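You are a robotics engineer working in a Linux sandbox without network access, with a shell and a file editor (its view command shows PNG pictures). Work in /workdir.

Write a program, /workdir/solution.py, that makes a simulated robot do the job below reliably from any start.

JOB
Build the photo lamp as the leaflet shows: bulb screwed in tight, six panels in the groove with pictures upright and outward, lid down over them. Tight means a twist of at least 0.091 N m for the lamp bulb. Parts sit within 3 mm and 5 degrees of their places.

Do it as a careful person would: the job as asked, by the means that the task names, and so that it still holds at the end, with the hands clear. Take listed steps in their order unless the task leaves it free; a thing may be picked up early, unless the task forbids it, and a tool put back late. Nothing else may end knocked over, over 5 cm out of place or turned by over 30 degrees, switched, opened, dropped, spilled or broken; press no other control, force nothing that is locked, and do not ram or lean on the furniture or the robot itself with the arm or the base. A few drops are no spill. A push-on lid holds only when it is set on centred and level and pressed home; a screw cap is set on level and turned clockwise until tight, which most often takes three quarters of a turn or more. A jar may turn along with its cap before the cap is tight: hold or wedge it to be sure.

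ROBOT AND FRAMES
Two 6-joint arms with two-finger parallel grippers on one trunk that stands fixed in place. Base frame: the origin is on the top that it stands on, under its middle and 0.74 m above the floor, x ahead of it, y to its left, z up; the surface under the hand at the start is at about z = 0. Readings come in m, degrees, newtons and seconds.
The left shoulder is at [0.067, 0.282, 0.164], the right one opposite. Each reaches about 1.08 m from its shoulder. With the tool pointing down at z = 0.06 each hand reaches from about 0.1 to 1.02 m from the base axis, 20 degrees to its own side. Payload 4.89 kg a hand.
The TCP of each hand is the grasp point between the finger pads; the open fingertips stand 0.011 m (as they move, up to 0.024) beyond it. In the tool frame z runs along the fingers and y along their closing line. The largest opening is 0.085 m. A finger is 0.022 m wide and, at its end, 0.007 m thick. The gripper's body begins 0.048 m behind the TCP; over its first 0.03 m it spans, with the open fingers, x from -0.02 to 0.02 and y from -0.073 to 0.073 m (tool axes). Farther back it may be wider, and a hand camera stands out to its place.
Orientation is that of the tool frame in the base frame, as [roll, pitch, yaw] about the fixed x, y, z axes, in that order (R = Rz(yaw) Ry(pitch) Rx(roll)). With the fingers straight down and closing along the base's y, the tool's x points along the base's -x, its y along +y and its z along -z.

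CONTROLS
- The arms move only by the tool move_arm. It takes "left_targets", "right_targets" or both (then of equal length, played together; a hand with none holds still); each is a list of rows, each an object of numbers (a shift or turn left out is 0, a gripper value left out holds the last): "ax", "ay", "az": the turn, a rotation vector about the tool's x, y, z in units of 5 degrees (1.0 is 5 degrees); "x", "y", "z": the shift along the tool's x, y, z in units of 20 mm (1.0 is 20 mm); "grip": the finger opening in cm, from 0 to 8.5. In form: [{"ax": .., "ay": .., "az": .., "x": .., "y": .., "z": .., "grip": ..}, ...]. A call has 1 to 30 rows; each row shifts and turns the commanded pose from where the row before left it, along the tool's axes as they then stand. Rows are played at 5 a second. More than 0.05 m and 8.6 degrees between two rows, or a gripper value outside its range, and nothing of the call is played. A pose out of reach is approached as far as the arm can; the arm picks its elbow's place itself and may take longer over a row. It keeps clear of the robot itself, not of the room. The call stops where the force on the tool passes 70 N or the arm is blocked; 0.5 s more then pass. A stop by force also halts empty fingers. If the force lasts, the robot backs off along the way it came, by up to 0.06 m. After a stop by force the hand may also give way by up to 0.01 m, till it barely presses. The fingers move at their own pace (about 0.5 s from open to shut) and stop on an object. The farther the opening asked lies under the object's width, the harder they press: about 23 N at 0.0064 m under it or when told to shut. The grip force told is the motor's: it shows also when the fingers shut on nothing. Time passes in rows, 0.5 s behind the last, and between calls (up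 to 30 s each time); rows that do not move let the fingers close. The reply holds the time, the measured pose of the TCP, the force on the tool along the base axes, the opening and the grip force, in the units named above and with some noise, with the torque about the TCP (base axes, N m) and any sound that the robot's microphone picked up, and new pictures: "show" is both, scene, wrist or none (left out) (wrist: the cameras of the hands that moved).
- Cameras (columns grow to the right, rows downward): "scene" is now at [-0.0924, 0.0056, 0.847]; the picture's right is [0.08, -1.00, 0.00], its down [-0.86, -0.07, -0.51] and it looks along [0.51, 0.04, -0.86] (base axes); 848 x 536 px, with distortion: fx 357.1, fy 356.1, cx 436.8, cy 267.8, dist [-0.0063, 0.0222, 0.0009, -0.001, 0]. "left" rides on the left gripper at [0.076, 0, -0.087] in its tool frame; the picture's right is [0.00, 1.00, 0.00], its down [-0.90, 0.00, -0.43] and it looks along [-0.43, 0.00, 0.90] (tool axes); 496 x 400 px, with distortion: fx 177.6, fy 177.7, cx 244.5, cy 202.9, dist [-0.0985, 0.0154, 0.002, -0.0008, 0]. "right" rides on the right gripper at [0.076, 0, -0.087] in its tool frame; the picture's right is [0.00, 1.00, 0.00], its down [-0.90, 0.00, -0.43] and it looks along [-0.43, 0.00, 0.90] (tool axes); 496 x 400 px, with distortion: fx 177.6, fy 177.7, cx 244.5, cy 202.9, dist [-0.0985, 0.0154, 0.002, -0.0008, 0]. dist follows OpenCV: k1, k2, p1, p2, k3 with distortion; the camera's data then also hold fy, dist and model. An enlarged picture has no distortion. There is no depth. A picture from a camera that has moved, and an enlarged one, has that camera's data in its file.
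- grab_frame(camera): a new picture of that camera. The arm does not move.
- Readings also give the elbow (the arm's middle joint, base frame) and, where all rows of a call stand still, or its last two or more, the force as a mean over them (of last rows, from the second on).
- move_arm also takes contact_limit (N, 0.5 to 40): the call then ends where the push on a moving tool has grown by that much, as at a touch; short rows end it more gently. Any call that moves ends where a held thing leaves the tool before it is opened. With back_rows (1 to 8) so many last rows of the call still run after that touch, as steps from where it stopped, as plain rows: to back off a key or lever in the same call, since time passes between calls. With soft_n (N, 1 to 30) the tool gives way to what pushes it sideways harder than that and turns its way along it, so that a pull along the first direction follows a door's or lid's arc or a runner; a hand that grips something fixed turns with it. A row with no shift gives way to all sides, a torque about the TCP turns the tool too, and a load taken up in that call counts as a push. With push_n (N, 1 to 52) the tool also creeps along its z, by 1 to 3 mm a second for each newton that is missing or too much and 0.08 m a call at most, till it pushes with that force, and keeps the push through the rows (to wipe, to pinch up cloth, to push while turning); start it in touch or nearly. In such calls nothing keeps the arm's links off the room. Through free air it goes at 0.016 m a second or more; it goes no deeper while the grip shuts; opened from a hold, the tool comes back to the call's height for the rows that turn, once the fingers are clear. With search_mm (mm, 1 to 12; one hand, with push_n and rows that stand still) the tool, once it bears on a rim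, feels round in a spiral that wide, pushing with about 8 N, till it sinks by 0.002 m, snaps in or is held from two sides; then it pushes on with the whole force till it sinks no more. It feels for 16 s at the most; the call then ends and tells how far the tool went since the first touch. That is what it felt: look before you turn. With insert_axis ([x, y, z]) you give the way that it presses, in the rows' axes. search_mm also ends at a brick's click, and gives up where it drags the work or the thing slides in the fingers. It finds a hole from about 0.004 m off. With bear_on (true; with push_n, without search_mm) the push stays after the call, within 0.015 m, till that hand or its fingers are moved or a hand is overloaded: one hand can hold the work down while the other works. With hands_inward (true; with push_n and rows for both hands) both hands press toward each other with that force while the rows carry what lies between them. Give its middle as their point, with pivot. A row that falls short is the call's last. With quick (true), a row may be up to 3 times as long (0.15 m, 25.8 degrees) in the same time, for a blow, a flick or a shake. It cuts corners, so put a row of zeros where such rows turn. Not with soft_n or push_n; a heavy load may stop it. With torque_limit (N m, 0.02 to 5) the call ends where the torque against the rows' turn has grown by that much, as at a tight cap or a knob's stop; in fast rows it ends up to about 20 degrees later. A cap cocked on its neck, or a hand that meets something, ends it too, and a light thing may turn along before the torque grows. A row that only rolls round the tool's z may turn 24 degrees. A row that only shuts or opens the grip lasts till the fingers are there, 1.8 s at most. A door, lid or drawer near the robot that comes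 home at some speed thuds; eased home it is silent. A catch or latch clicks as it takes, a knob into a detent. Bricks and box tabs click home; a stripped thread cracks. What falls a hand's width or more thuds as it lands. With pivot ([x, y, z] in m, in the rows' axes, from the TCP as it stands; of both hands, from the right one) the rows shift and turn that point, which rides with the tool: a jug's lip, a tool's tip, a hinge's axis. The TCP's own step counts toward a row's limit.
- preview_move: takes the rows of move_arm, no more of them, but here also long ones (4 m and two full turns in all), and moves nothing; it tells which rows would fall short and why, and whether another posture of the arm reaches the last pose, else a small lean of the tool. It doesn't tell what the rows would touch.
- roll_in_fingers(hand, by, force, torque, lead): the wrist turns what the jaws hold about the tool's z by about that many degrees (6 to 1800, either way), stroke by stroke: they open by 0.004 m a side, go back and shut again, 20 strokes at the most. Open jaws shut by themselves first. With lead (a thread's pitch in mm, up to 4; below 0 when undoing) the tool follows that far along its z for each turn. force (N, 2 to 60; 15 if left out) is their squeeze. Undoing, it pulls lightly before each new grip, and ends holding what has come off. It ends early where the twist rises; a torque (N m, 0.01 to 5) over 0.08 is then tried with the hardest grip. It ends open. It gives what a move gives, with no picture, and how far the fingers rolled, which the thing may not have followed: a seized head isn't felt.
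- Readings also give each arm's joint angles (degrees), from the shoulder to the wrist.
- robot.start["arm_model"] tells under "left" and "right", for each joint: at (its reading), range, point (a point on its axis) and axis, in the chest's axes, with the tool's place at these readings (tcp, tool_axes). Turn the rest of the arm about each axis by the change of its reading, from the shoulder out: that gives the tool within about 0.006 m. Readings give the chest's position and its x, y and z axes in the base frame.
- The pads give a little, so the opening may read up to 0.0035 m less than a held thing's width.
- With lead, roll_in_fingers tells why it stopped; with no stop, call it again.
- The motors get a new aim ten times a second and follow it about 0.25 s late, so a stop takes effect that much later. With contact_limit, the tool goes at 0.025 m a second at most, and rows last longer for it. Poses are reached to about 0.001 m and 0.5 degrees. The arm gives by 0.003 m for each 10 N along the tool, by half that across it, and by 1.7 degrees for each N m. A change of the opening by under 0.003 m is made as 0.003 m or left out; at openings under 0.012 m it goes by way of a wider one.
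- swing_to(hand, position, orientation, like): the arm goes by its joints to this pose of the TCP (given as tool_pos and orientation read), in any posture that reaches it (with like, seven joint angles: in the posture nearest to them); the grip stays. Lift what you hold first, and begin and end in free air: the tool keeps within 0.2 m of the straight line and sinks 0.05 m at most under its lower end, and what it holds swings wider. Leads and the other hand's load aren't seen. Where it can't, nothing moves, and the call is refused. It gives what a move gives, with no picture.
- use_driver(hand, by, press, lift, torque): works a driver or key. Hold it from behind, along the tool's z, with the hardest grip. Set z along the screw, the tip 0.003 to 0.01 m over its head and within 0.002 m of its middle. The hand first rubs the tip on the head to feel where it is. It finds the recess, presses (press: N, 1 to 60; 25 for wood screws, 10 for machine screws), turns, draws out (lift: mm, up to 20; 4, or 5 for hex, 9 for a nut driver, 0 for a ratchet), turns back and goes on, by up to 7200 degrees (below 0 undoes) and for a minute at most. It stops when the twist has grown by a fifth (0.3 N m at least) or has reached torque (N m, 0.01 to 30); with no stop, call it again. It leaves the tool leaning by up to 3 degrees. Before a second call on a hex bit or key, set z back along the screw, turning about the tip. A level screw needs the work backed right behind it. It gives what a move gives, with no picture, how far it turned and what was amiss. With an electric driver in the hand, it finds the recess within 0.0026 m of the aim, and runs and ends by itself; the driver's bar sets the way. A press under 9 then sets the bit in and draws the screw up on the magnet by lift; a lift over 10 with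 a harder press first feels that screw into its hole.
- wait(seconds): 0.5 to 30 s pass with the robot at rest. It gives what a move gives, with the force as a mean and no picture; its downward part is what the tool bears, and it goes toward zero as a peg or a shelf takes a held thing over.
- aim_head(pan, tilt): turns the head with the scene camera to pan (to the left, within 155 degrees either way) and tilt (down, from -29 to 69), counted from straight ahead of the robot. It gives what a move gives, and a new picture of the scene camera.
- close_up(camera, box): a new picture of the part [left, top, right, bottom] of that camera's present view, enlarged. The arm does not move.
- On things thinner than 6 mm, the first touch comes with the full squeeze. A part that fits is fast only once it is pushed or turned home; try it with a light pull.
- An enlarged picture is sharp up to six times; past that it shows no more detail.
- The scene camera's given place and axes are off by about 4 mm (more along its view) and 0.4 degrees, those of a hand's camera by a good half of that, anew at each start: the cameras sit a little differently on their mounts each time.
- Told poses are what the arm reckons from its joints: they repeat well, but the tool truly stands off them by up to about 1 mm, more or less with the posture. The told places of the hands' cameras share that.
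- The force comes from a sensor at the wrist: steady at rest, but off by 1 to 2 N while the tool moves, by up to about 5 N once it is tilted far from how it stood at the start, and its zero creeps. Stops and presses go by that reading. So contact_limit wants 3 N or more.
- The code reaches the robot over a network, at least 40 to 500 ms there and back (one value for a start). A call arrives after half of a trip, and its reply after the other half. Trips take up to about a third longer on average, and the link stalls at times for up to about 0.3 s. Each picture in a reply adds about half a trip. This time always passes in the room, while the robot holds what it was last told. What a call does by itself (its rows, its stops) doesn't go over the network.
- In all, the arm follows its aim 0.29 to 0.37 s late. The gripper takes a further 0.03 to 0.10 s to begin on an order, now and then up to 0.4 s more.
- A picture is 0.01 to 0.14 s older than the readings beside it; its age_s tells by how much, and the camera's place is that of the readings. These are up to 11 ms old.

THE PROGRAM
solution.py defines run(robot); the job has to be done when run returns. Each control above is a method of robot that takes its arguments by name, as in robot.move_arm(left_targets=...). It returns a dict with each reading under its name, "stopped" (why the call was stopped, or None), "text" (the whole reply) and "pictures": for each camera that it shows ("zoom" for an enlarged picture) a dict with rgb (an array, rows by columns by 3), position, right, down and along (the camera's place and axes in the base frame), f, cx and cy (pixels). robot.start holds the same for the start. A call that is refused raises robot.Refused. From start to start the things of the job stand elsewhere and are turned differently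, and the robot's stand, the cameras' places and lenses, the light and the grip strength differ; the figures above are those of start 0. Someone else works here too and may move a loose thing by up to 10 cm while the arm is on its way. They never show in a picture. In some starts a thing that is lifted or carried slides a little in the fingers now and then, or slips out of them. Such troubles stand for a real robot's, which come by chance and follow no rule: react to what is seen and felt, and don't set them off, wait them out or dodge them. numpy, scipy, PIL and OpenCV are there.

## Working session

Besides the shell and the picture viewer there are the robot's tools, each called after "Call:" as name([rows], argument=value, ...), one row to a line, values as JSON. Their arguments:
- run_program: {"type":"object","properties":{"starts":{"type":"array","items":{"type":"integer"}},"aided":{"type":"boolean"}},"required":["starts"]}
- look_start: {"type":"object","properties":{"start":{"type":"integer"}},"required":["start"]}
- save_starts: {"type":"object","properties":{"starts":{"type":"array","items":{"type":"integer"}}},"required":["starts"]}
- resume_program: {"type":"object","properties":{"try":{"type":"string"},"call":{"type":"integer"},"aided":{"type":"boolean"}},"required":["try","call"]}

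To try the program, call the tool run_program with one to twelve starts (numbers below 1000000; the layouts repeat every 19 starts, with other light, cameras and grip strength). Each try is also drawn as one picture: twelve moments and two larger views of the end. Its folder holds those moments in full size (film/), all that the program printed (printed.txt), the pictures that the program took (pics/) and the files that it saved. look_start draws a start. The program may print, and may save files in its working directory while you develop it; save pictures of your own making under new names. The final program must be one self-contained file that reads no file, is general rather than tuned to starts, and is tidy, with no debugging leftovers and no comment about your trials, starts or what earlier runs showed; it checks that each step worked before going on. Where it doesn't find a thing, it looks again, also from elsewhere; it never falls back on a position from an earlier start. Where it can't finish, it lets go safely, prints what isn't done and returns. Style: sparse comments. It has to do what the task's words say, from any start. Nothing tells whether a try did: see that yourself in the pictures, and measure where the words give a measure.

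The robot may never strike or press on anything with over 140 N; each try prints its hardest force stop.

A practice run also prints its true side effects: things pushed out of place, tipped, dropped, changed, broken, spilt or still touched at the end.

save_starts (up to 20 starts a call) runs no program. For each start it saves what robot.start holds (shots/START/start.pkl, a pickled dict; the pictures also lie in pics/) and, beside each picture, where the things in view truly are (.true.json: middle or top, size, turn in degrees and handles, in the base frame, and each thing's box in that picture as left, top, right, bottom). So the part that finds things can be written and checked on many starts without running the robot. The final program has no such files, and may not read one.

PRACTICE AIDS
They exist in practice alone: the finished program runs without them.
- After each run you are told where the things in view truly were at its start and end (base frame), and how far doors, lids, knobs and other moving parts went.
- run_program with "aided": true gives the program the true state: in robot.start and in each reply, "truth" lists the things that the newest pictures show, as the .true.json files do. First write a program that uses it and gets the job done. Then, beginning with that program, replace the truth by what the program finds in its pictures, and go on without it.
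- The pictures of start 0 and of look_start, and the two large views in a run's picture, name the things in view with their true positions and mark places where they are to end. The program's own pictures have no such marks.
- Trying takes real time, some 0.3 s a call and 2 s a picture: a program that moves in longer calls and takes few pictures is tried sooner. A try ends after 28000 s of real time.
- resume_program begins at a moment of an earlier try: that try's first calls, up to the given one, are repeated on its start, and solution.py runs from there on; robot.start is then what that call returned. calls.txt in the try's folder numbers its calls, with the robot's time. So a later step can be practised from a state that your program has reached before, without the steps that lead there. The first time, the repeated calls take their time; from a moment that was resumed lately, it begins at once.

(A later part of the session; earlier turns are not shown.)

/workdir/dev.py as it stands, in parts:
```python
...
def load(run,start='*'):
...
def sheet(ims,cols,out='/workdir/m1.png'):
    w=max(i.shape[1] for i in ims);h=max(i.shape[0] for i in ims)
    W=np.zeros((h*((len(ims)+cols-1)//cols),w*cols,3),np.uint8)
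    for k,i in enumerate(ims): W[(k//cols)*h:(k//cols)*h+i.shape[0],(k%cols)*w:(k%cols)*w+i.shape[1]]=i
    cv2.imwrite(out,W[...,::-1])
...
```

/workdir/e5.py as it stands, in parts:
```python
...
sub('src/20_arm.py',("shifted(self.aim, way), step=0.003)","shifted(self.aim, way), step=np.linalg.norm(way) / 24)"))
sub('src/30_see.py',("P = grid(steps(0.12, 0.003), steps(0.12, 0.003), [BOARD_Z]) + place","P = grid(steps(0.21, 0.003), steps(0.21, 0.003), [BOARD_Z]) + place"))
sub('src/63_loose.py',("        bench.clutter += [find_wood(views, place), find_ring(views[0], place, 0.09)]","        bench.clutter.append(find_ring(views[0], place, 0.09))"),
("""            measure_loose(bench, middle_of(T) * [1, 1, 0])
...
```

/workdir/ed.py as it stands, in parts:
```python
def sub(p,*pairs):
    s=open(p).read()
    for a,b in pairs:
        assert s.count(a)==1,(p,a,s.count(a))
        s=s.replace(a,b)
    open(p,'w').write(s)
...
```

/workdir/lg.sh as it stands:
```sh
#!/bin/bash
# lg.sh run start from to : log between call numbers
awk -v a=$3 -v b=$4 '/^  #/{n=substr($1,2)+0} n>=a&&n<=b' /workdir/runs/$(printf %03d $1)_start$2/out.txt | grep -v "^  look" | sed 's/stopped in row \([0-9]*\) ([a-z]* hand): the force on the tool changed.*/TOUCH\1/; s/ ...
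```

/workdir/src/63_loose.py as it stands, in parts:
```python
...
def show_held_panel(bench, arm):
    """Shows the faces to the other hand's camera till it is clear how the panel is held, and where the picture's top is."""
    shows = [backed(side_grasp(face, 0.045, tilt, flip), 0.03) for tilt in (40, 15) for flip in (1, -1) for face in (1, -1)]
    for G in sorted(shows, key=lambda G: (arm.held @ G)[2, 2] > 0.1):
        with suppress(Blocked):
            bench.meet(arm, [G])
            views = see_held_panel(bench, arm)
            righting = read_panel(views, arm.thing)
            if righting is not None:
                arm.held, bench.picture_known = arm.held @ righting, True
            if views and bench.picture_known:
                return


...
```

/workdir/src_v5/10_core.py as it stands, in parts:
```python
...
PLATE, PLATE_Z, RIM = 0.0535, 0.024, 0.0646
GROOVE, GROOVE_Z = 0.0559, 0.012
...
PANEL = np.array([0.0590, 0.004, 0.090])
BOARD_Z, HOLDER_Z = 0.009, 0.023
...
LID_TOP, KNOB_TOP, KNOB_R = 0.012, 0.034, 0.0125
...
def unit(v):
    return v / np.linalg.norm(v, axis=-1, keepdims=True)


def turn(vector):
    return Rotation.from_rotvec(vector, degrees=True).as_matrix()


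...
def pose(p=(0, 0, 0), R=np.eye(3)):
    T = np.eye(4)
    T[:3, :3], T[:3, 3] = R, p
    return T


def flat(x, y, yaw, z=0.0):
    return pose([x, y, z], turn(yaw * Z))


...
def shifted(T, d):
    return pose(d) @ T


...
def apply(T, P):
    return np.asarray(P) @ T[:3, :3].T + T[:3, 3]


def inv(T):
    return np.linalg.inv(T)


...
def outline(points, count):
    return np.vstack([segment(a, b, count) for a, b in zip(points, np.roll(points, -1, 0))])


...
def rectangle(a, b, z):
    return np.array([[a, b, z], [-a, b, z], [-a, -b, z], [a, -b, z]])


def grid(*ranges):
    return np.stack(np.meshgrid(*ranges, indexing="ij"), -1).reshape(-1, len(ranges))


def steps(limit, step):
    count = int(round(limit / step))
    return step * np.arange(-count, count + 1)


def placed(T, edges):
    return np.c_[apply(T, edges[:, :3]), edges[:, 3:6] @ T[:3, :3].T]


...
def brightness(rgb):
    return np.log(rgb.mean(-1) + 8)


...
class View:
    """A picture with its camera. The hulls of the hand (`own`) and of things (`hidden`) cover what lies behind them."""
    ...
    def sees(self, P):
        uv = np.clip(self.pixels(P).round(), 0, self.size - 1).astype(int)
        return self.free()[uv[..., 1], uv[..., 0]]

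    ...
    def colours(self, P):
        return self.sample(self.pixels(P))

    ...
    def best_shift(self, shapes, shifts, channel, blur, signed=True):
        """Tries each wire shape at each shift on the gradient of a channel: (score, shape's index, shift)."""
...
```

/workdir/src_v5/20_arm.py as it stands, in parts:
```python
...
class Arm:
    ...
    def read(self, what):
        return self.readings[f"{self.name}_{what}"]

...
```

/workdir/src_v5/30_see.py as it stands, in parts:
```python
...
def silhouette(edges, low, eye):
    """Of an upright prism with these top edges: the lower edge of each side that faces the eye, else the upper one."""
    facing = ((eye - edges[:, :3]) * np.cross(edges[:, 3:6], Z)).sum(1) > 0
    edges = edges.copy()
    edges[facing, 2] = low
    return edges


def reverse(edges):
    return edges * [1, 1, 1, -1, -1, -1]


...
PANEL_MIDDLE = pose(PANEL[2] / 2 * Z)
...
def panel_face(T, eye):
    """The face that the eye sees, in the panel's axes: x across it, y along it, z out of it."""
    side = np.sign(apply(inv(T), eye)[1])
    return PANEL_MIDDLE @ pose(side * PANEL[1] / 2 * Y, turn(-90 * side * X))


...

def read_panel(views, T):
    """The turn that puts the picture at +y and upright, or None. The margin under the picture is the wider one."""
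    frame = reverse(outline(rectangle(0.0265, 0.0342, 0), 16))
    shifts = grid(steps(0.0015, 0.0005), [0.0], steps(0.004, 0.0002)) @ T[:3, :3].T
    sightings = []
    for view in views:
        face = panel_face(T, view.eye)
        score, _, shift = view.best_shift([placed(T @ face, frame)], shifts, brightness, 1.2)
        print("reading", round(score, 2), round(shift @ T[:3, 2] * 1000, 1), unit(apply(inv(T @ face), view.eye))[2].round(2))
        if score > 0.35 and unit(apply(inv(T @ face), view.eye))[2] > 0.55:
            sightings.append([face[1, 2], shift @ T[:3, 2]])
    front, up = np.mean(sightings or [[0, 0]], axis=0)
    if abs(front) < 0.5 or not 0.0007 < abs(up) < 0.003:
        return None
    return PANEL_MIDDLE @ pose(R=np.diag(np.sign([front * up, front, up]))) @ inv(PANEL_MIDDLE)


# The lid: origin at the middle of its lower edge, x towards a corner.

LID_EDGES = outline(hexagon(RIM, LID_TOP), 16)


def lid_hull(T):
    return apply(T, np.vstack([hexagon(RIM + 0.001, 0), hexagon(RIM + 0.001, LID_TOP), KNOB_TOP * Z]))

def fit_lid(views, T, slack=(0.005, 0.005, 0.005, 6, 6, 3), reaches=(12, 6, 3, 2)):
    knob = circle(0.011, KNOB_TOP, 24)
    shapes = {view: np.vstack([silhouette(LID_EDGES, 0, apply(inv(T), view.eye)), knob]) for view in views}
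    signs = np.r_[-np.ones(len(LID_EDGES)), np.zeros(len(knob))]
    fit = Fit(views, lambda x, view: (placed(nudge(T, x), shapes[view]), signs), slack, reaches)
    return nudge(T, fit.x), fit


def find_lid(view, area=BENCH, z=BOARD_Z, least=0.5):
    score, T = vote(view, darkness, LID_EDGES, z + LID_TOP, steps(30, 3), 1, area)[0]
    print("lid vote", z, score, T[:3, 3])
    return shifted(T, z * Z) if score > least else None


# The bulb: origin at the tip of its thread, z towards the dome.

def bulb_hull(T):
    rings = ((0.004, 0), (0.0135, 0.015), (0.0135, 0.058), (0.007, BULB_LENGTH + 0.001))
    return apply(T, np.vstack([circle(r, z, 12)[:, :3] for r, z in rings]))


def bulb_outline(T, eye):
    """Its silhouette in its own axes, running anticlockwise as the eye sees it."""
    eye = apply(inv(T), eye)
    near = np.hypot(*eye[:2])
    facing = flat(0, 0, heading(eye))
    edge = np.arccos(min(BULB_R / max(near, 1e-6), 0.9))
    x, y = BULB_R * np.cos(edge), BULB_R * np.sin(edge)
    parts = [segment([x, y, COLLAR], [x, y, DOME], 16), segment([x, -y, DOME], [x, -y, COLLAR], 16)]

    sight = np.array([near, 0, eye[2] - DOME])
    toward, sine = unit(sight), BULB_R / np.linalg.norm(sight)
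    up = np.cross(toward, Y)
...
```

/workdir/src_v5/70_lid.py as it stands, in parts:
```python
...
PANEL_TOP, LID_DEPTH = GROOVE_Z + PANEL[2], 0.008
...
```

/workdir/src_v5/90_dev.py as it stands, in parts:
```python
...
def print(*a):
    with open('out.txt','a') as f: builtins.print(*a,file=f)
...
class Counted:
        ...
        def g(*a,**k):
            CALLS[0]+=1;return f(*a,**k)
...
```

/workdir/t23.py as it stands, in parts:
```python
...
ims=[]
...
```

View /workdir/m1.png

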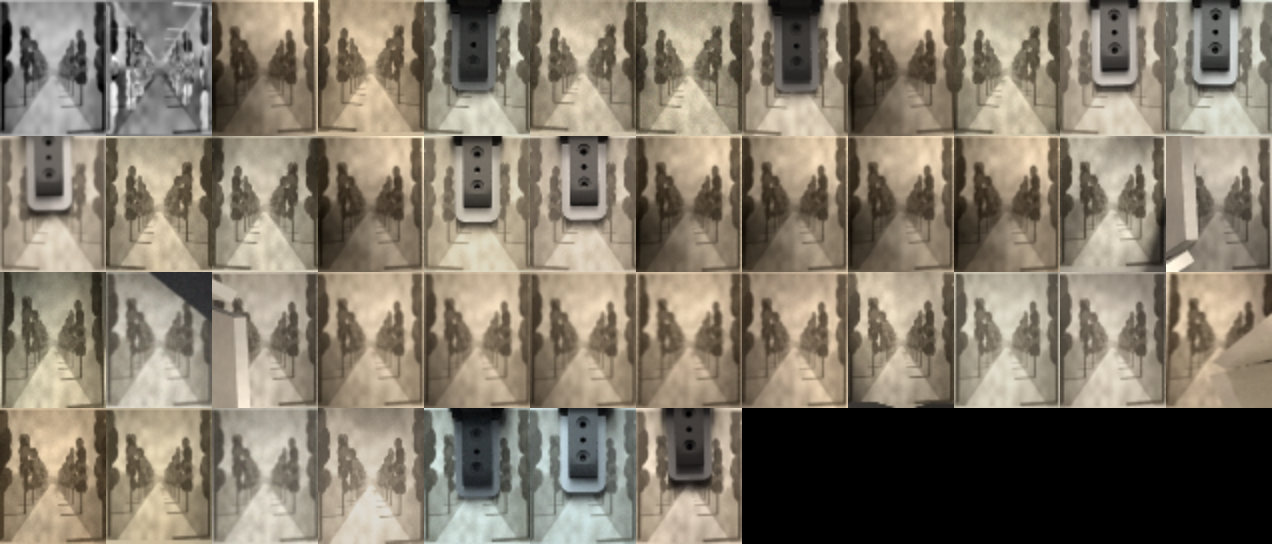

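```bash
cd /workdir && cat > t48.py <<'P'
import pickle,numpy as np
S=pickle.load(open('sight.pkl','rb'))
G=[s for s in S if s['scw']>.3 and np.isfinite(s['c'])]
print(len(G),sum(s['sc']>.35 for s in G))
z=np.linspace(.0342,-.0342,68);x=np.linspace(.0265,-.0265,53)
def rep(name,f):
    v=np.array([f(np.log(s['im'].mean(2)+2)[::int(np.sign(s['c']))],s['sees'][::int(np.sign(s['c']))]) for s in G])
    ok=np.isfinite(v);print(name,np.percentile(v[ok],[0,1,2,5,25,50,95]).round(3),(~ok).sum(),[(G[i]['d'][5:],G[i]['k'],G[i]['j']) for i in np.argsort(np.where(ok,v,9))[:2]])
def grad(lo,hi,xm,d):
    def f(g,m):
        m=m&m[::-1];e=np.abs(g[:,d:]-g[:,:-d]);m=m[:,d:]&m[:,:-d]&(np.abs(x[d:])<xm)&(np.abs(x[:-d])<xm)&((z>lo)&(z<hi))[:,None]
        return np.log(e[m].mean()/e[::-1][m].mean()) if m.sum()>60 else np.nan
    return f
for a in ((.008,.03,.0258,3),(.008,.022,.0258,3),(.008,.022,.0258,5),(.008,.022,.022,4),(.01,.02,.0258,4),(.01,.028,.0258,4)): rep(str(a),grad(*a))
def pairs(g,m):
    Z,X=np.meshgrid(z,np.abs(x),indexing='ij');m=m&m[::-1];d=g-g[::-1]
    dark=m&(((X>.024)&(X<.0258)&(Z>.01)&(Z<.03))|((X>.013)&(X<.017)&(Z>.007)&(Z<.016)))
    light=m&(X<.021)&(Z>.022)&(Z<.03)
    return np.median(d[light])-np.median(d[dark]) if min(dark.sum(),light.sum())>20 else np.nan
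rep('pairs',pairs)
P
python t48.py
```

```text
268 248
(0.008, 0.03, 0.0258, 3) [-0.329 -0.107  0.019  0.263  0.519  0.601  1.076] 5 [('035_start71', 31, 0), ('040_start82', 58, 1)]
(0.008, 0.022, 0.0258, 3) [-0.31  -0.051 -0.028  0.333  0.605  0.684  1.098] 8 [('035_start71', 31, 0), ('040_start82', 58, 1)]
(0.008, 0.022, 0.0258, 5) [-0.232 -0.056 -0.025  0.431  0.708  0.779  1.005] 32 [('035_start71', 31, 0), ('047_start138', 184, 1)]
(0.008, 0.022, 0.022, 4) [-0.129 -0.094 -0.032  0.471  0.672  0.735  0.886] 45 [('047_start138', 224, 2), ('035_start71', 31, 0)]
(0.01, 0.02, 0.0258, 4) [-0.305 -0.142 -0.117  0.545  0.76   0.869  1.099] 32 [('035_start71', 31, 0), ('047_start138', 184, 1)]
(0.01, 0.028, 0.0258, 4) [-0.33  -0.012 -0.007  0.353  0.632  0.722  1.053] 19 [('035_start71', 31, 0), ('047_start138', 200, 2)]
pairs [-0.174 -0.079 -0.019  0.011  0.143  0.249  0.42 ] 52 [('035_start71', 31, 0), ('035_start66', 107, 0)]
```

```bash
cd /workdir && cat >> t48.py <<'P'
import cv2
from dev import sheet
f=grad(.008,.024,.0258,3);ims=[]
for s in G:
    k=int(np.sign(s['c']));s['v']=f(np.log(s['im'].mean(2)+2)[::k],s['sees'][::k]);s['v']=s['v'] if np.isfinite(s['v']) else 0
for s in sorted(G,key=lambda s:s['v'])[:30]:
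    k=int(np.sign(s['c']));im=s['im'][::k];im=np.clip(im*220/np.percentile(im,98),0,255);im[~s['sees'][::k]]*=[.7,.7,1]
    im=cv2.resize(im.astype(np.uint8),None,fx=2.4,fy=2.4)
    cv2.putText(im,'%.2f s%.2f'%(s['v'],s['scw']),(2,14),0,.5,(255,0,0),1);cv2.putText(im,'%.2f'%s['facing'],(2,155),0,.5,(255,0,0),1);ims.append(im)
sheet(ims,10)
P
python t48.py >/dev/null
```

```text
(no output)
```

View /workdir/m1.png

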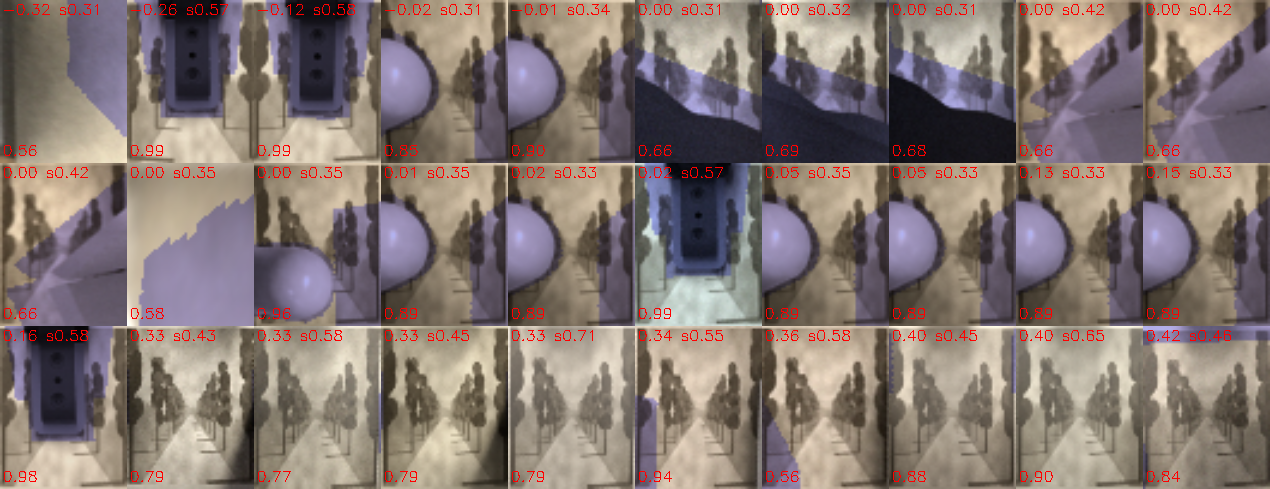

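```bash
cd /workdir && grep -n "^def brightness" -A3 src/*.py; python - <<'P'
import re
s=open('src/30_see.py').read()
a=s.index('def read_panel');b=s.index('# The lid: origin')
s=s[:a]+'''def read_panel(views, T):
    """The turn that puts the picture at +y and upright, or None. Its trees make the upper half the busier one."""
    frame = reverse(outline(rectangle(0.0265, 0.0342, 0), 16))
    shifts = grid(steps(0.002, 0.0005), [0.0], steps(0.006, 0.0004)) @ T[:3, :3].T
    band = grid(steps(0.024, 0.001), [0.0], np.arange(0.008, 0.022, 0.001))
    pairs = np.array([[band * half + step * X for step in (-0.0015, 0.0015)] for half in (1, -1)])
    sightings = []
    for view in views:
        face = panel_face(T, view.eye)
        score, _, shift = view.best_shift([placed(T @ face, frame)], shifts, brightness, 1.2)
        points = apply(T, face[:3, 3] + pairs) + shift
        seen = view.sees(points).all((0, 1))
        if score > 0.35 and seen.mean() > 0.4 and unit(apply(inv(T @ face), view.eye))[2] > 0.55:
            busy = np.ptp(np.log(view.colours(points).mean(-1) + 2), axis=1)[:, seen].mean(1)
            print("reading", round(score, 2), seen.mean().round(2), busy.round(3))
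            if busy.max() > max(1.3 * busy.min(), 0.06):
                sightings.append([face[1, 2], np.sign(busy[0] - busy[1])])
    front, up = np.mean(sightings or [[0, 0]], axis=0)
    if min(abs(front), abs(up)) < 0.5:
        return None
    return PANEL_MIDDLE @ pose(R=np.diag(np.sign([front * up, front, up]))) @ inv(PANEL_MIDDLE)


'''+s[b:]
open('src/30_see.py','w').write(s)
P
cat > t49.py <<'P'
import dev,builtins
from dev import *
R=pickle.load(open('reads.pkl','rb'));S=pickle.load(open('sight.pkl','rb'))
def mk(s):
    v=View.__new__(View);v.own=[];v.__dict__.update(s);v.rgb=v.rgb.astype(np.float32);return v
L=[];dev.print=lambda *a:L.append(a)
from collections import Counter
C=Counter();rows=[]
for i,(d,k,kind,V,T) in enumerate(R):
    ss=[s for s in S if s['i']==i and s['sc']>.35]
    truth=np.sign(sum(s['c'] for s in ss));front=np.sign(sum(s['front'] for s in ss))
    up=np.mean([s['up'] for s in ss] or [0]);old=np.sign(up)*(0.7<abs(up)<3)
    L.clear();r=read_panel([mk(v) for v in V],T)
    new=0 if r is None else r[2,2]
    C[kind,'truth' if truth else 'none','old',int(old*truth),'new',int(round(new*truth)) if truth else abs(int(round(new)))]+=1
    if r is not None and truth and r[1,1]*front<0: builtins.print('FRONT',d,k)
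    if (not truth and new) or new*truth<0 or (truth and not new): builtins.print(d[5:],k,kind,truth,new,L[:])
    rows+=[(a[2],a[3].max(),a[3].max()/a[3].min()) for a in L]
for k,v in sorted(C.items()): builtins.print(k,v)
builtins.print(np.percentile(rows,[0,1,2,5,10,50],axis=0))
P
python t49.py | cut -c1-170
```

```text
src/10_core.py:171:def brightness(rgb):
src/10_core.py-172-    return np.log(rgb.mean(-1) + 8)
src/10_core.py-173-
src/10_core.py-174-
035_start71 66 held 1.0 0 []
035_start71 175 held 1.0 0 []
035_start72 34 held 1.0 0 []
038_start71 35 held 1.0 0 []
040_start82 35 held 1.0 0 []
040_start82 39 held 1.0 0 []
040_start82 54 held -1.0 0 []
040_start82 58 held -1.0 0 []
040_start83 41 held 0 -1.0 [('reading', 0.45, 1.0, array([0.174, 0.339], dtype=float32))]
040_start83 47 held 1.0 0 []
040_start84 48 held 1.0 0 []
041_start89 39 held 1.0 0 []
041_start89 43 held 1.0 0 []
041_start89 45 held 1.0 0 []
041_start89 63 held 1.0 0 []
041_start89 67 held 1.0 0 []
043_start107 32 held -1.0 0 []
043_start107 36 held -1.0 0 []
043_start97 48 held 1.0 0 []
044_start110 36 held 1.0 0 []
044_start113 33 held 1.0 0 []
044_start114 59 held -1.0 0 []
044_start116 109 held 1.0 0 []
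047_start129 39 held 1.0 0 []
047_start130 57 held -1.0 0 []
047_start131 48 held 1.0 0 []
047_start133 46 held -1.0 0 []
047_start133 50 held -1.0 0 []
047_start134 52 held 1.0 0 []
047_start135 130 held 0 -1.0 [('reading', 0.51, 1.0, array([0.199, 0.352], dtype=float32))]
047_start138 160 loose 1.0 0 []
047_start139 49 held -1.0 0 []
047_start140 115 held 1.0 0 []
('held', 'none', 'old', 0, 'new', 0) 112
('held', 'none', 'old', 0, 'new', 1) 2
('held', 'truth', 'old', -1, 'new', 1) 5
('held', 'truth', 'old', 0, 'new', 0) 8
('held', 'truth', 'old', 0, 'new', 1) 9
('held', 'truth', 'old', 1, 'new', 0) 22
('held', 'truth', 'old', 1, 'new', 1) 51
('loose', 'none', 'old', 0, 'new', 0) 27
('loose', 'truth', 'old', 1, 'new', 0) 1
('loose', 'truth', 'old', 1, 'new', 1) 58
[[0.62   0.184  1.3475]
 [0.66   0.197  1.3887]
 [0.68   0.198  1.4774]
 [0.7    0.219  1.6   ]
 [0.85   0.245  1.6695]
 [1.     0.317  1.9883]]
```

```bash
cd /workdir && python - <<'P'
from ed import sub
sub('src/30_see.py',
("np.ptp(np.log(view.colours(points).mean(-1) + 2), axis=1)","np.ptp(brightness(view.colours(points)), axis=1)"),
("1.3 * busy.min(), 0.06)","1.3 * busy.min(), 0.08)"))
sub('src/63_loose.py',
('''    """Shows the faces to the other hand's camera till it is clear how the panel is held, and where the picture's top is."""''',
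 '''    """Shows the faces to the other camera till it is clear how the panel is held and, unless a finger hides it, the picture."""'''),
("            if views and bench.picture_known:\n","            if views and (bench.picture_known or arm.thickness == PANEL[1]):\n"))
P
python t49.py | tail -16; cat src/70_lid.py; python - <<'P'
import sys;sys.path.insert(0,'/workdir')
from dev import *
ims=[]
for s in (133,136):
    vs=load(47,s)
    k=max(i for i,v in enumerate(vs) if v.held is not None)
    for v in vs[k+1:k+5]: ims.append(cv2.resize(np.clip(v.rgb*1.5,0,255).astype(np.uint8),(400,320)))
sheet(ims,4)
P
```

```text
('held', 'none', 'old', 0, 'new', 0) 112
('held', 'none', 'old', 0, 'new', 1) 2
('held', 'truth', 'old', -1, 'new', 1) 5
('held', 'truth', 'old', 0, 'new', 0) 8
('held', 'truth', 'old', 0, 'new', 1) 9
('held', 'truth', 'old', 1, 'new', 0) 22
('held', 'truth', 'old', 1, 'new', 1) 51
('loose', 'none', 'old', 0, 'new', 0) 27
('loose', 'truth', 'old', 1, 'new', 0) 1
('loose', 'truth', 'old', 1, 'new', 1) 58
[[0.62   0.178  1.3618]
 [0.66   0.19   1.418 ]
 [0.68   0.192  1.5   ]
 [0.7    0.209  1.6138]
 [0.85   0.234  1.6754]
 [1.     0.297  1.9872]]
# ---------------------------------------------------------------- the lid

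# Tool poses in the lid's axes, the upright ones first.
LID_GRASPS = [downward(0.0215 * Z, yaw) @ pose(R=turn(tilt * Y)) @ pose(-(0.016 + 0.0001 * abs(tilt)) * Z)
              for tilt in (0, 10, -10, 18, -18, 26, -26, 34, -34) for yaw in range(0, 360, 30)]
LID_OPENING = 0.05
PANEL_TOP, LID_DEPTH = GROOVE_Z + PANEL[2], 0.008


def lid_seats(bench, arm, G):
    """The lid's places on top of the panels that the arm reaches with this grasp."""
    seats = [bench.base @ flat(0, 0, yaw, PANEL_TOP) for yaw in range(0, 360, 60)]
    return [T for T in seats if bench.fits(arm, [shifted(T @ G, z * Z) for z in (-0.01, 0.04)], 0.008)]


def locate_lid(bench):
    """Looks on the bench, then on top of the lamp."""
    for view in bench.overviews(bench.right):
        on_lamp = find_lid(view, (bench.base[:3, 3], 0.07), PANEL_TOP, 0.38)
        on_bench = find_lid(bench.mask(view, "lid"))
        bench.lid = on_lamp if on_bench is None else on_bench
        if bench.lid is not None:
            return
    raise Trouble("can't find the lid")


def plan_lid(bench):
    for arm in (bench.right, bench.left):
        for G in LID_GRASPS:
            if bench.fits(arm, [shifted(bench.lid @ G, z * Z) for z in (0, 0.06, 0.12)]) and lid_seats(bench, arm, G):
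                return arm, G
    raise Trouble("the lid is out of reach")


def pick_lid(bench):
    arm, G = plan_lid(bench)
    views = []
    for height in (0.12, 0.06):
        bench.go(arm, shifted(bench.lid @ G, height * Z), LID_OPENING)
        views.append(bench.look(arm, lid_hull(bench.lid)))
        guesses = [shifted(bench.lid, shift) for shift in grid(steps(0.008, 0.008), steps(0.008, 0.008), [0.0])]
        T = max((fit_lid(views, T, reaches=(20, 10, 4, 2)) for T in guesses), key=lambda result: result[1].share)[0]
        print("lid", T[:3, 3], T[:3, 2])
        if fit_lid(views[-1:], T, (0.001, 0.001, 0.001, 1, 1, 1), (4, 2))[1].share < 0.55:
            bench.lid = None
            raise Trouble("the lid has moved")
        bench.lid = T
    grasp = bench.lid @ G
    arm.move(backed(grasp, 0.03))
    if arm.feel(grasp) and gap(arm.tool, grasp)[0] > 0.004:
        raise Trouble("something is in the way of the fingers at the lid")
    arm.close_on("lid", bench.lid, 2 * KNOB_R)
    bench.lid = None
    out = shifted(arm.aim, 0.03 * Z)
    arm.play(route(arm.aim, out, step=0.01) + route(out, shifted(out, 0.1 * Z), step=0.02))
    see_held_lid(bench, arm)
    return arm


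def see_held_lid(bench, arm):
    view = bench.look(arm, lid_hull(arm.thing), past=("load", "panels", "bulb"))
    arm.accept(fit_lid([view], T, (0.002, 0.002, 0.002, 2, 2, 2), (20, 10, 4, 2)) for T in arm.slides())


def seat_lid(bench, arm, leans):
    """Lowers the lid over the panels; tells whether it went down."""
    normals = np.array([groove(bench.base, face)[:3, 1] for face in range(6)])
    shifts = grid(steps(0.002, 0.0002), steps(0.002, 0.0002), [0.0])
    shift = shifts[((shifts @ normals.T - leans) ** 4).sum(1).argmin()]
    seat = min(lid_seats(bench, arm, inv(arm.held)), key=lambda T: gap(T, arm.aim @ arm.held)[1], default=None)
    if seat is None:
        bench.set_down(arm)
        raise Trouble("the lid can't be set on as it is held")

    def tool_for(height, offset=np.zeros(3)):
        return shifted(seat, offset + height * Z) @ inv(arm.held)

    def depth():
        return PANEL_TOP - arm.thing[2, 3]

    bench.go(arm, tool_for(0.035))
    for offset in [shift, *(shift + 0.0015 * normals[[0, 2, 4]])]:
        see_held_lid(bench, arm)
        stages = (0.008, 0.003), (0.003, 0.002), (-0.013, 0.001)
        if not any(arm.feel(tool_for(height, offset), 5.0, step) for height, step in stages):
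            break
        print("lid depth", depth() * 1000, (inv(seat) @ arm.thing)[:2, 3] * 1000)
        if depth() > LID_DEPTH - 0.0025:
            arm.settle(tool_for(0.002 - LID_DEPTH), 0.001)
            arm.feel(shifted(arm.tool, -0.008 * Z), 12.0, 0.001)
            print("pressed", depth() * 1000, (inv(seat) @ arm.thing)[:2, 3] * 1000)
            return True
        arm.move(tool_for(0.02), step=0.005)
    arm.move(tool_for(0.04), step=0.005)
    return False


def check_lid(bench, arm):
    """Measures the lid against the base in the same pictures: it has to lie level and fully down. Gives its offset."""
    seat, views = same_way(bench.base @ pose((PANEL_TOP - LID_DEPTH) * Z), bench.lid, 60), []
    for swing in (0, 120, 120):
        with suppress(Blocked):
            bench.go(arm, bench.stand(arm, bench.base[:3, 3], [0.055, 0, -0.19], swing), 0.085)
            view = bench.look(arm, base_hull(bench.base, 0.13))
            view.hidden.append(lid_hull(bench.lid))
            B, fit = fit_base(view, bench.base, bench.filled)
            print("under lid", (B - bench.base)[:2, 3] * 1000, fit.share, fit.count)
            if fit.share > 0.5:
                view.told = bench.base @ inv(B) @ view.told
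                view.remount(arm.mount)
            view.hidden = []
            views.append(view)
    if not views:
        raise Blocked("can't look at the lid")
    bench.lid, fit = fit_lid(views, bench.lid, reaches=(10, 4, 2))
    off = (bench.lid - seat)[:3, 3]
    print("LID CHECK", off * 1000, turn_of((inv(seat) @ bench.lid)[:3, :3]), fit.share)
    if fit.share < 0.35 or abs(off[2]) > 0.0028 or gap(seat, bench.lid)[1] > 4:
        raise Trouble("the lid does not sit right")
    return off * [1, 1, 0]


def centre_lid(bench, arm):
    """The panels let the lid sway a little, so it is shifted by its knob till it stays over the base."""
    for allowed in (0.0012, 0.0015, 0.002, 0.0025, 0.0028):
        bench.lid, grasp = arm.thing, arm.tool
        arm.let_go(LID_OPENING)
        arm.move(backed(arm.aim, 0.05), step=0.01)
        off = check_lid(bench, arm)
        if np.linalg.norm(off) < allowed:
            return
        bench.go(arm, backed(grasp, 0.05), LID_OPENING)
        arm.settle(backed(grasp, 0.025))
        if arm.feel(grasp) and gap(arm.tool, grasp)[0] > 0.004:
            raise Trouble("something is in the way of the fingers at the lid")
        arm.close_on("lid", bench.lid, 2 * KNOB_R)
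        arm.settle(shifted(grasp, -off), 0.0005)
    raise Trouble("the lid does not stay centred")


def fit_the_lid(bench):
    arm = bench.carrier()
    if arm is None:
        locate_lid(bench)
        if bench.lid[2, 3] > PANEL_TOP / 2:
            arm = pick_lid(bench)
    leans = right_the_panels(bench, bench.other(arm) if arm else plan_lid(bench)[0])
    arm = arm or pick_lid(bench)
    if not seat_lid(bench, arm, leans):
        raise Trouble("the lid does not go down over the panels")
    centre_lid(bench, arm)
    bench.closed = True
```

View /workdir/m1.png

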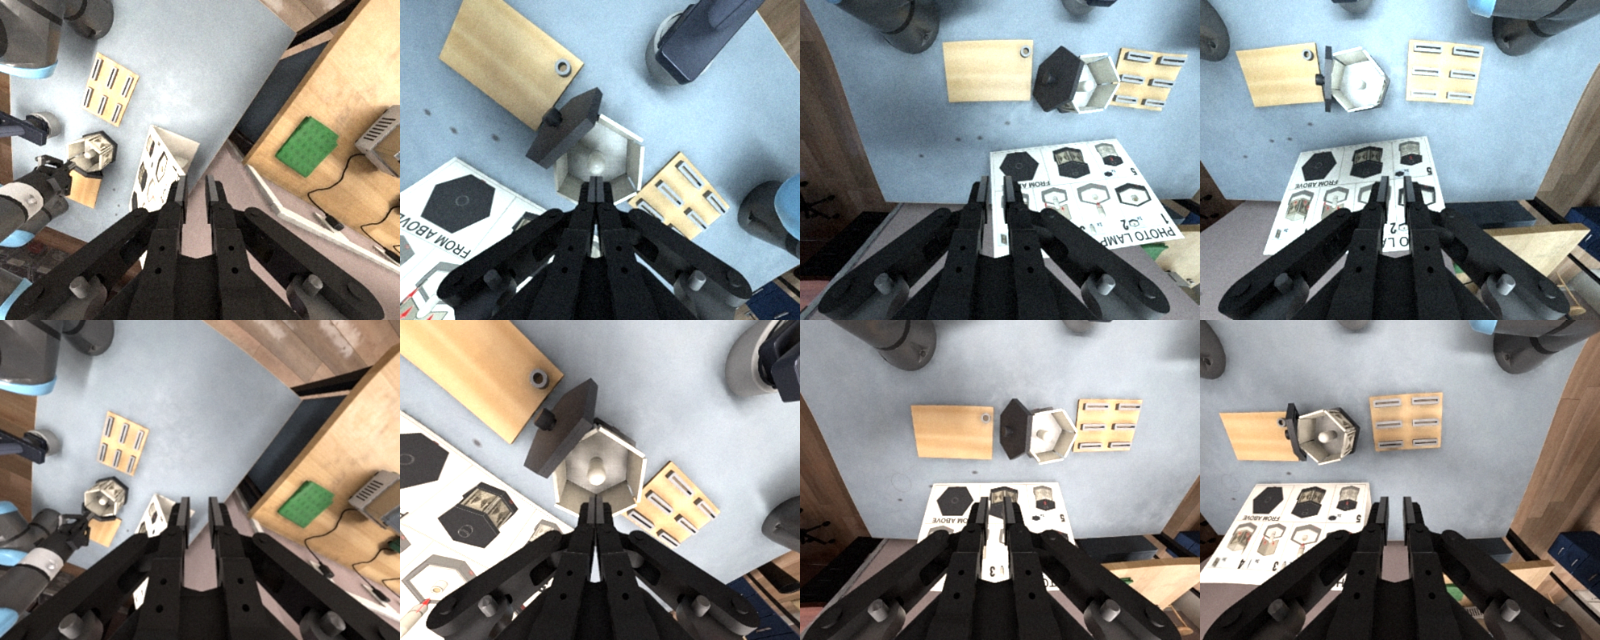

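```bash
cd /workdir && grep -n "^def silhouette" -A10 src/*.py | cut -d- -f3-; grep -n "^def darkness" -A2 src/*.py| cut -d- -f3-; grep -n "^def vote" -A22 src/*.py| cut -d- -f3-; grep -n "^def hexagon" -A5 src/*.py| cut -d- -f3-;  grep -n "^def groove" -A4 src/*.py| cut -d- -f3-; grep -n "^def flat" -A2 src/*.py| cut -d- -f3-; grep -n "RIM\b.*=\|GROOVE_Z.*=" src/[13]*.py | head -4; ./lg.sh 47 133 460 495 120 | grep -v "^ #[0-9]* go"; ./lg.sh 47 136 525 545 120 | grep CHECK
```

```text
src/30_see.py:37:def silhouette(edges, low, eye):
    """Of an upright prism with these top edges: the lower edge of each side that faces the eye, else the upper one."""
    facing = ((eye - edges[:, :3]) * np.cross(edges[:, 3:6], Z)).sum(1) > 0
    edges = edges.copy()
    edges[facing, 2] = low
    return edges


def reverse(edges):
    return edges * [1, 1, 1, -1, -1, -1]

src/10_core.py:175:def darkness(rgb):
    return -brightness(rgb)

src/30_see.py:14:def vote(view, channel, edges, z, yaws, count=3, area=BENCH, step=0.002):
    """The best places (score, pose) for a level outline whose left side is high in the channel."""
    rgb, seen, P = view.plan(area[0] * [1, 1, 0] + z * Z, area[1], step)
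    field = slopes(channel(rgb), 1.0, 0.03) * seen[..., None]
    half = int(np.linalg.norm(edges[:, :2], axis=1).max() / step) + 2
    best, which = np.full(seen.shape, -9, np.float32), np.zeros(seen.shape)
    for yaw in yaws:
        e = placed(flat(0, 0, yaw), edges)
        j, i = (e[:, :2] / step + half).round().astype(int).T
        score = 0
        for k, weights in enumerate((-e[:, 4], e[:, 3])):
            kernel = np.zeros((2 * half + 1,) * 2, np.float32)
            np.add.at(kernel, (i, j), weights / len(e))
            score = score + cv2.filter2D(field[..., k], -1, kernel, borderType=cv2.BORDER_CONSTANT)
        which[score > best] = yaw
        best = np.maximum(best, score)
    return [(best[i, j], flat(*P[i, j, :2], which[i, j])) for i, j in peaks(best, count, 0.04 / step)]


def slid(T, x):
    return nudge(T, [x[0], x[1], 0, 0, 0, x[2]])


src/10_core.py:122:def hexagon(apothem, z):
    a = np.radians(60 * np.arange(6))
    return np.c_[np.cos(a), np.sin(a), 0 * a] * apothem / np.cos(np.pi / 6) + z * Z


def outline(points, count):
src/30_see.py:74:def groove(B, face):
    """Where a panel's foot belongs; y points outward."""
    return B @ flat(0, 0, 30 + 60 * face) @ flat(GROOVE, 0, -90, GROOVE_Z)


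src/10_core.py:59:def flat(x, y, yaw, z=0.0):
    return pose([x, y, z], turn(yaw * Z))

src/10_core.py:18:PLATE, PLATE_Z, RIM = 0.0535, 0.024, 0.0646
src/10_core.py:19:GROOVE, GROOVE_Z = 0.0559, 0.012
 #464 grip r [0.1543,-0.2461,0.0499] err [-1.1 0.8 0.9] [-0. 0.1 -0.3] F [-0.6,0.2,1.9] T 0.04 w 0.0259 27.1 
held lid [0.0914 0.5099 -1.2345] [0.0609 -0.1319 -0.1507] 0.8831 68
FALLEN ('lid',0) [0.2238 0.0107 0.1769]
Trouble with the lid: the lid slipped out of the fingers
FAIL run fit_the_lid seat_lid go travel play follow follow check_hold
 #474 grip l [0.5003,0.2895,0.4396] err [0.2 -0.6 -0.] [-0. -0.1 -0.1] F [-0.4,0.0,0.1] T -0.01 w 0.0288 0.0 
 #475 grip r [0.2239,0.0114,0.1761] err [0.1 0. -0.1] [-0. 0. -0.] F [0.0,0.1,0.8] T 0.04 w 0.0128 0.0 
CHECKPOINT 476 the lid
lid vote 0.102 0.2540 [0.2344 -0.0184 0.]
lid vote 0.009 0.3768 [0.218 -0.05 0.]
lid vote 0.102 0.2520 [0.2264 0.0416 0.]
lid vote 0.009 0.3334 [0.072 -0.39 0.]
lid vote 0.102 0.2374 [0.2124 -0.0284 0.]
lid vote 0.009 0.4413 [0.214 -0.044 0.]
lid vote 0.102 0.1906 [0.2304 -0.0084 0.]
lid vote 0.009 0.3402 [0.218 -0.044 0.]
lid vote 0.102 0.2921 [0.2104 -0.0184 0.]
lid vote 0.009 0.3517 [0.22 -0.042 0.]
Trouble with the lid: can't find the lid
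FAIL run fit_the_lid locate_lid
CHECKPOINT 538 the lid
```

```bash
cd /workdir && python - <<'P'
from ed import sub
sub('src/30_see.py',
("""    return shifted(T, z * Z) if score > least else None
""",'''    return shifted(T, z * Z) if score > least else None


def find_leaning_lid(view, B):
    """Looks for the lid standing on one of its sides and leaning on the lamp, knob outward."""
    tilts = np.radians(np.arange(20, 85, 5))
    feet = GROOVE + np.minimum(PANEL_TOP / np.tan(tilts), 2 * RIM * np.cos(tilts))
    leaning = [pose(foot * Y, turn(-np.degrees(tilt) * X)) @ pose(-RIM * Y) for foot, tilt in zip(feet, tilts)]
    matches = []
    for side in (B @ flat(0, 0, yaw) for yaw in range(0, 360, 10)):
        poses = [side @ T for T in leaning if unit(apply(inv(side @ T), view.eye))[2] > 0.4]
        shapes = [placed(T, silhouette(LID_EDGES, 0, apply(inv(T), view.eye))) for T in poses]
        shifts = grid(steps(0.039, 0.003), steps(0.009, 0.003), [0.0]) @ side[:3, :3].T
        score, k, shift = view.best_shift(shapes, shifts, darkness, 1.5)
        print("leaning", score) if score > .45 else 0
        if score > 0.5:
            matches.append(fit_lid([view], shifted(poses[k], shift), (0.002, 0.002, 0.002, 4, 4, 4), (6, 3, 2)))
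    T, fit = max(matches, key=lambda match: match[1].share, default=(None, None))
    if matches: print("leaning fit", apply(T, 0.017 * Z), T[:3, 2], fit.share, fit.count)
    return T if matches and fit.share > 0.6 else None
'''))
sub('src/70_lid.py',("PANEL_TOP, LID_DEPTH = GROOVE_Z + PANEL[2], 0.008\n","LID_DEPTH = 0.008\n"))
P
sed -n 14,30p src/10_core.py; cat > t50.py <<'P'
import dev,time
from dev import *
ims=[]
for s in (133,136):
    vs=load(47,s)
    k=max(i for i,v in enumerate(vs) if v.held is not None)
    for v in vs[k+3:k+8]:
        v.hidden=[];t=time.time();print(s,v.eye)
        T=find_leaning_lid(v,v.state['base']);print(round(time.time()-t,1))
P
```

```text
from scipy.spatial.distance import cdist
from scipy.spatial.transform import Rotation

# Sizes of the parts, in metres. Hexagons are given by their apothem.
PLATE, PLATE_Z, RIM = 0.0535, 0.024, 0.0646
GROOVE, GROOVE_Z = 0.0559, 0.012
SOCKET_Z = 0.040
PANEL = np.array([0.0590, 0.004, 0.090])
BOARD_Z, HOLDER_Z = 0.009, 0.023
HOLDERS = [np.array([x, y, 0.0]) for y in (-0.05, 0.05) for x in (0.055, 0.0, -0.055)]
BULB_R, BULB_LENGTH, COLLAR, DOME, PITCH = 0.013, 0.066, 0.018, 0.053, 0.0028
BULB_HOME, RING_Z = 0.027, 0.021
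LID_TOP, KNOB_TOP, KNOB_R = 0.012, 0.034, 0.0125

X, Y, Z = np.eye(3)
```

```bash
cd /workdir && python - <<'P'
from ed import sub
sub('src/10_core.py',("BOARD_Z, HOLDER_Z = 0.009, 0.023\n","PANEL_TOP = GROOVE_Z + PANEL[2]\nBOARD_Z, HOLDER_Z = 0.009, 0.023\n"),
("LID_TOP, KNOB_TOP, KNOB_R = 0.012, 0.034, 0.0125","LID_DEPTH, LID_TOP, KNOB_TOP, KNOB_R = 0.008, 0.012, 0.034, 0.0125"))
sub('src/70_lid.py',("LID_DEPTH = 0.008\n",""))
P
python t50.py | awk '/^leaning [0-9]/{printf "%.2f ",$2;next}{print}'
```

```text
133 [ 0.2553 -0.2008  0.4374]
0.47 0.53 0.67 0.80 0.88 0.78 0.62 0.56 0.58 0.52 0.48 leaning fit [ 0.2115 -0.0766  0.0674] [-0.1481 -0.8964  0.4178] 0.8916666666666667 107
1.5
133 [0.256  0.0989 0.4388]
1.1
133 [ 0.2236 -0.379   0.437 ]
0.50 0.60 0.71 0.85 0.90 0.87 0.78 0.67 0.56 0.53 0.45 leaning fit [ 0.2097 -0.0759  0.067 ] [-0.1932 -0.8753  0.4434] 0.85 102
1.3
133 [ 0.3441 -0.0505  0.4363]
0.55 0.50 0.56 0.51 leaning fit [ 0.2282 -0.0843  0.0624] [ 0.2678 -0.8793  0.3939] 0.5391304347826087 62
1.3
133 [ 0.1743 -0.0496  0.4361]
0.49 0.55 0.74 0.78 0.67 0.62 leaning fit [ 0.2109 -0.0762  0.0646] [-0.1493 -0.8942  0.4221] 0.8166666666666667 98
1.3
136 [ 0.2557 -0.1988  0.4335]
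0.47 0.62 0.64 0.81 0.88 0.69 0.56 0.50 leaning fit [ 0.2896 -0.1681  0.0646] [-0.0207 -0.906   0.4227] 0.875 105
1.2
136 [0.2554 0.1006 0.4345]
1.1
136 [ 0.2236 -0.3789  0.4333]
0.50 0.54 0.58 0.68 0.76 0.85 0.89 0.82 0.69 0.55 0.51 leaning fit [ 0.2901 -0.1688  0.0665] [-0.0056 -0.9046  0.4261] 0.9083333333333333 109
1.2
136 [ 0.3457 -0.0487  0.4341]
1.1
136 [ 0.1761 -0.0486  0.4339]
0.49 0.46 1.1
```

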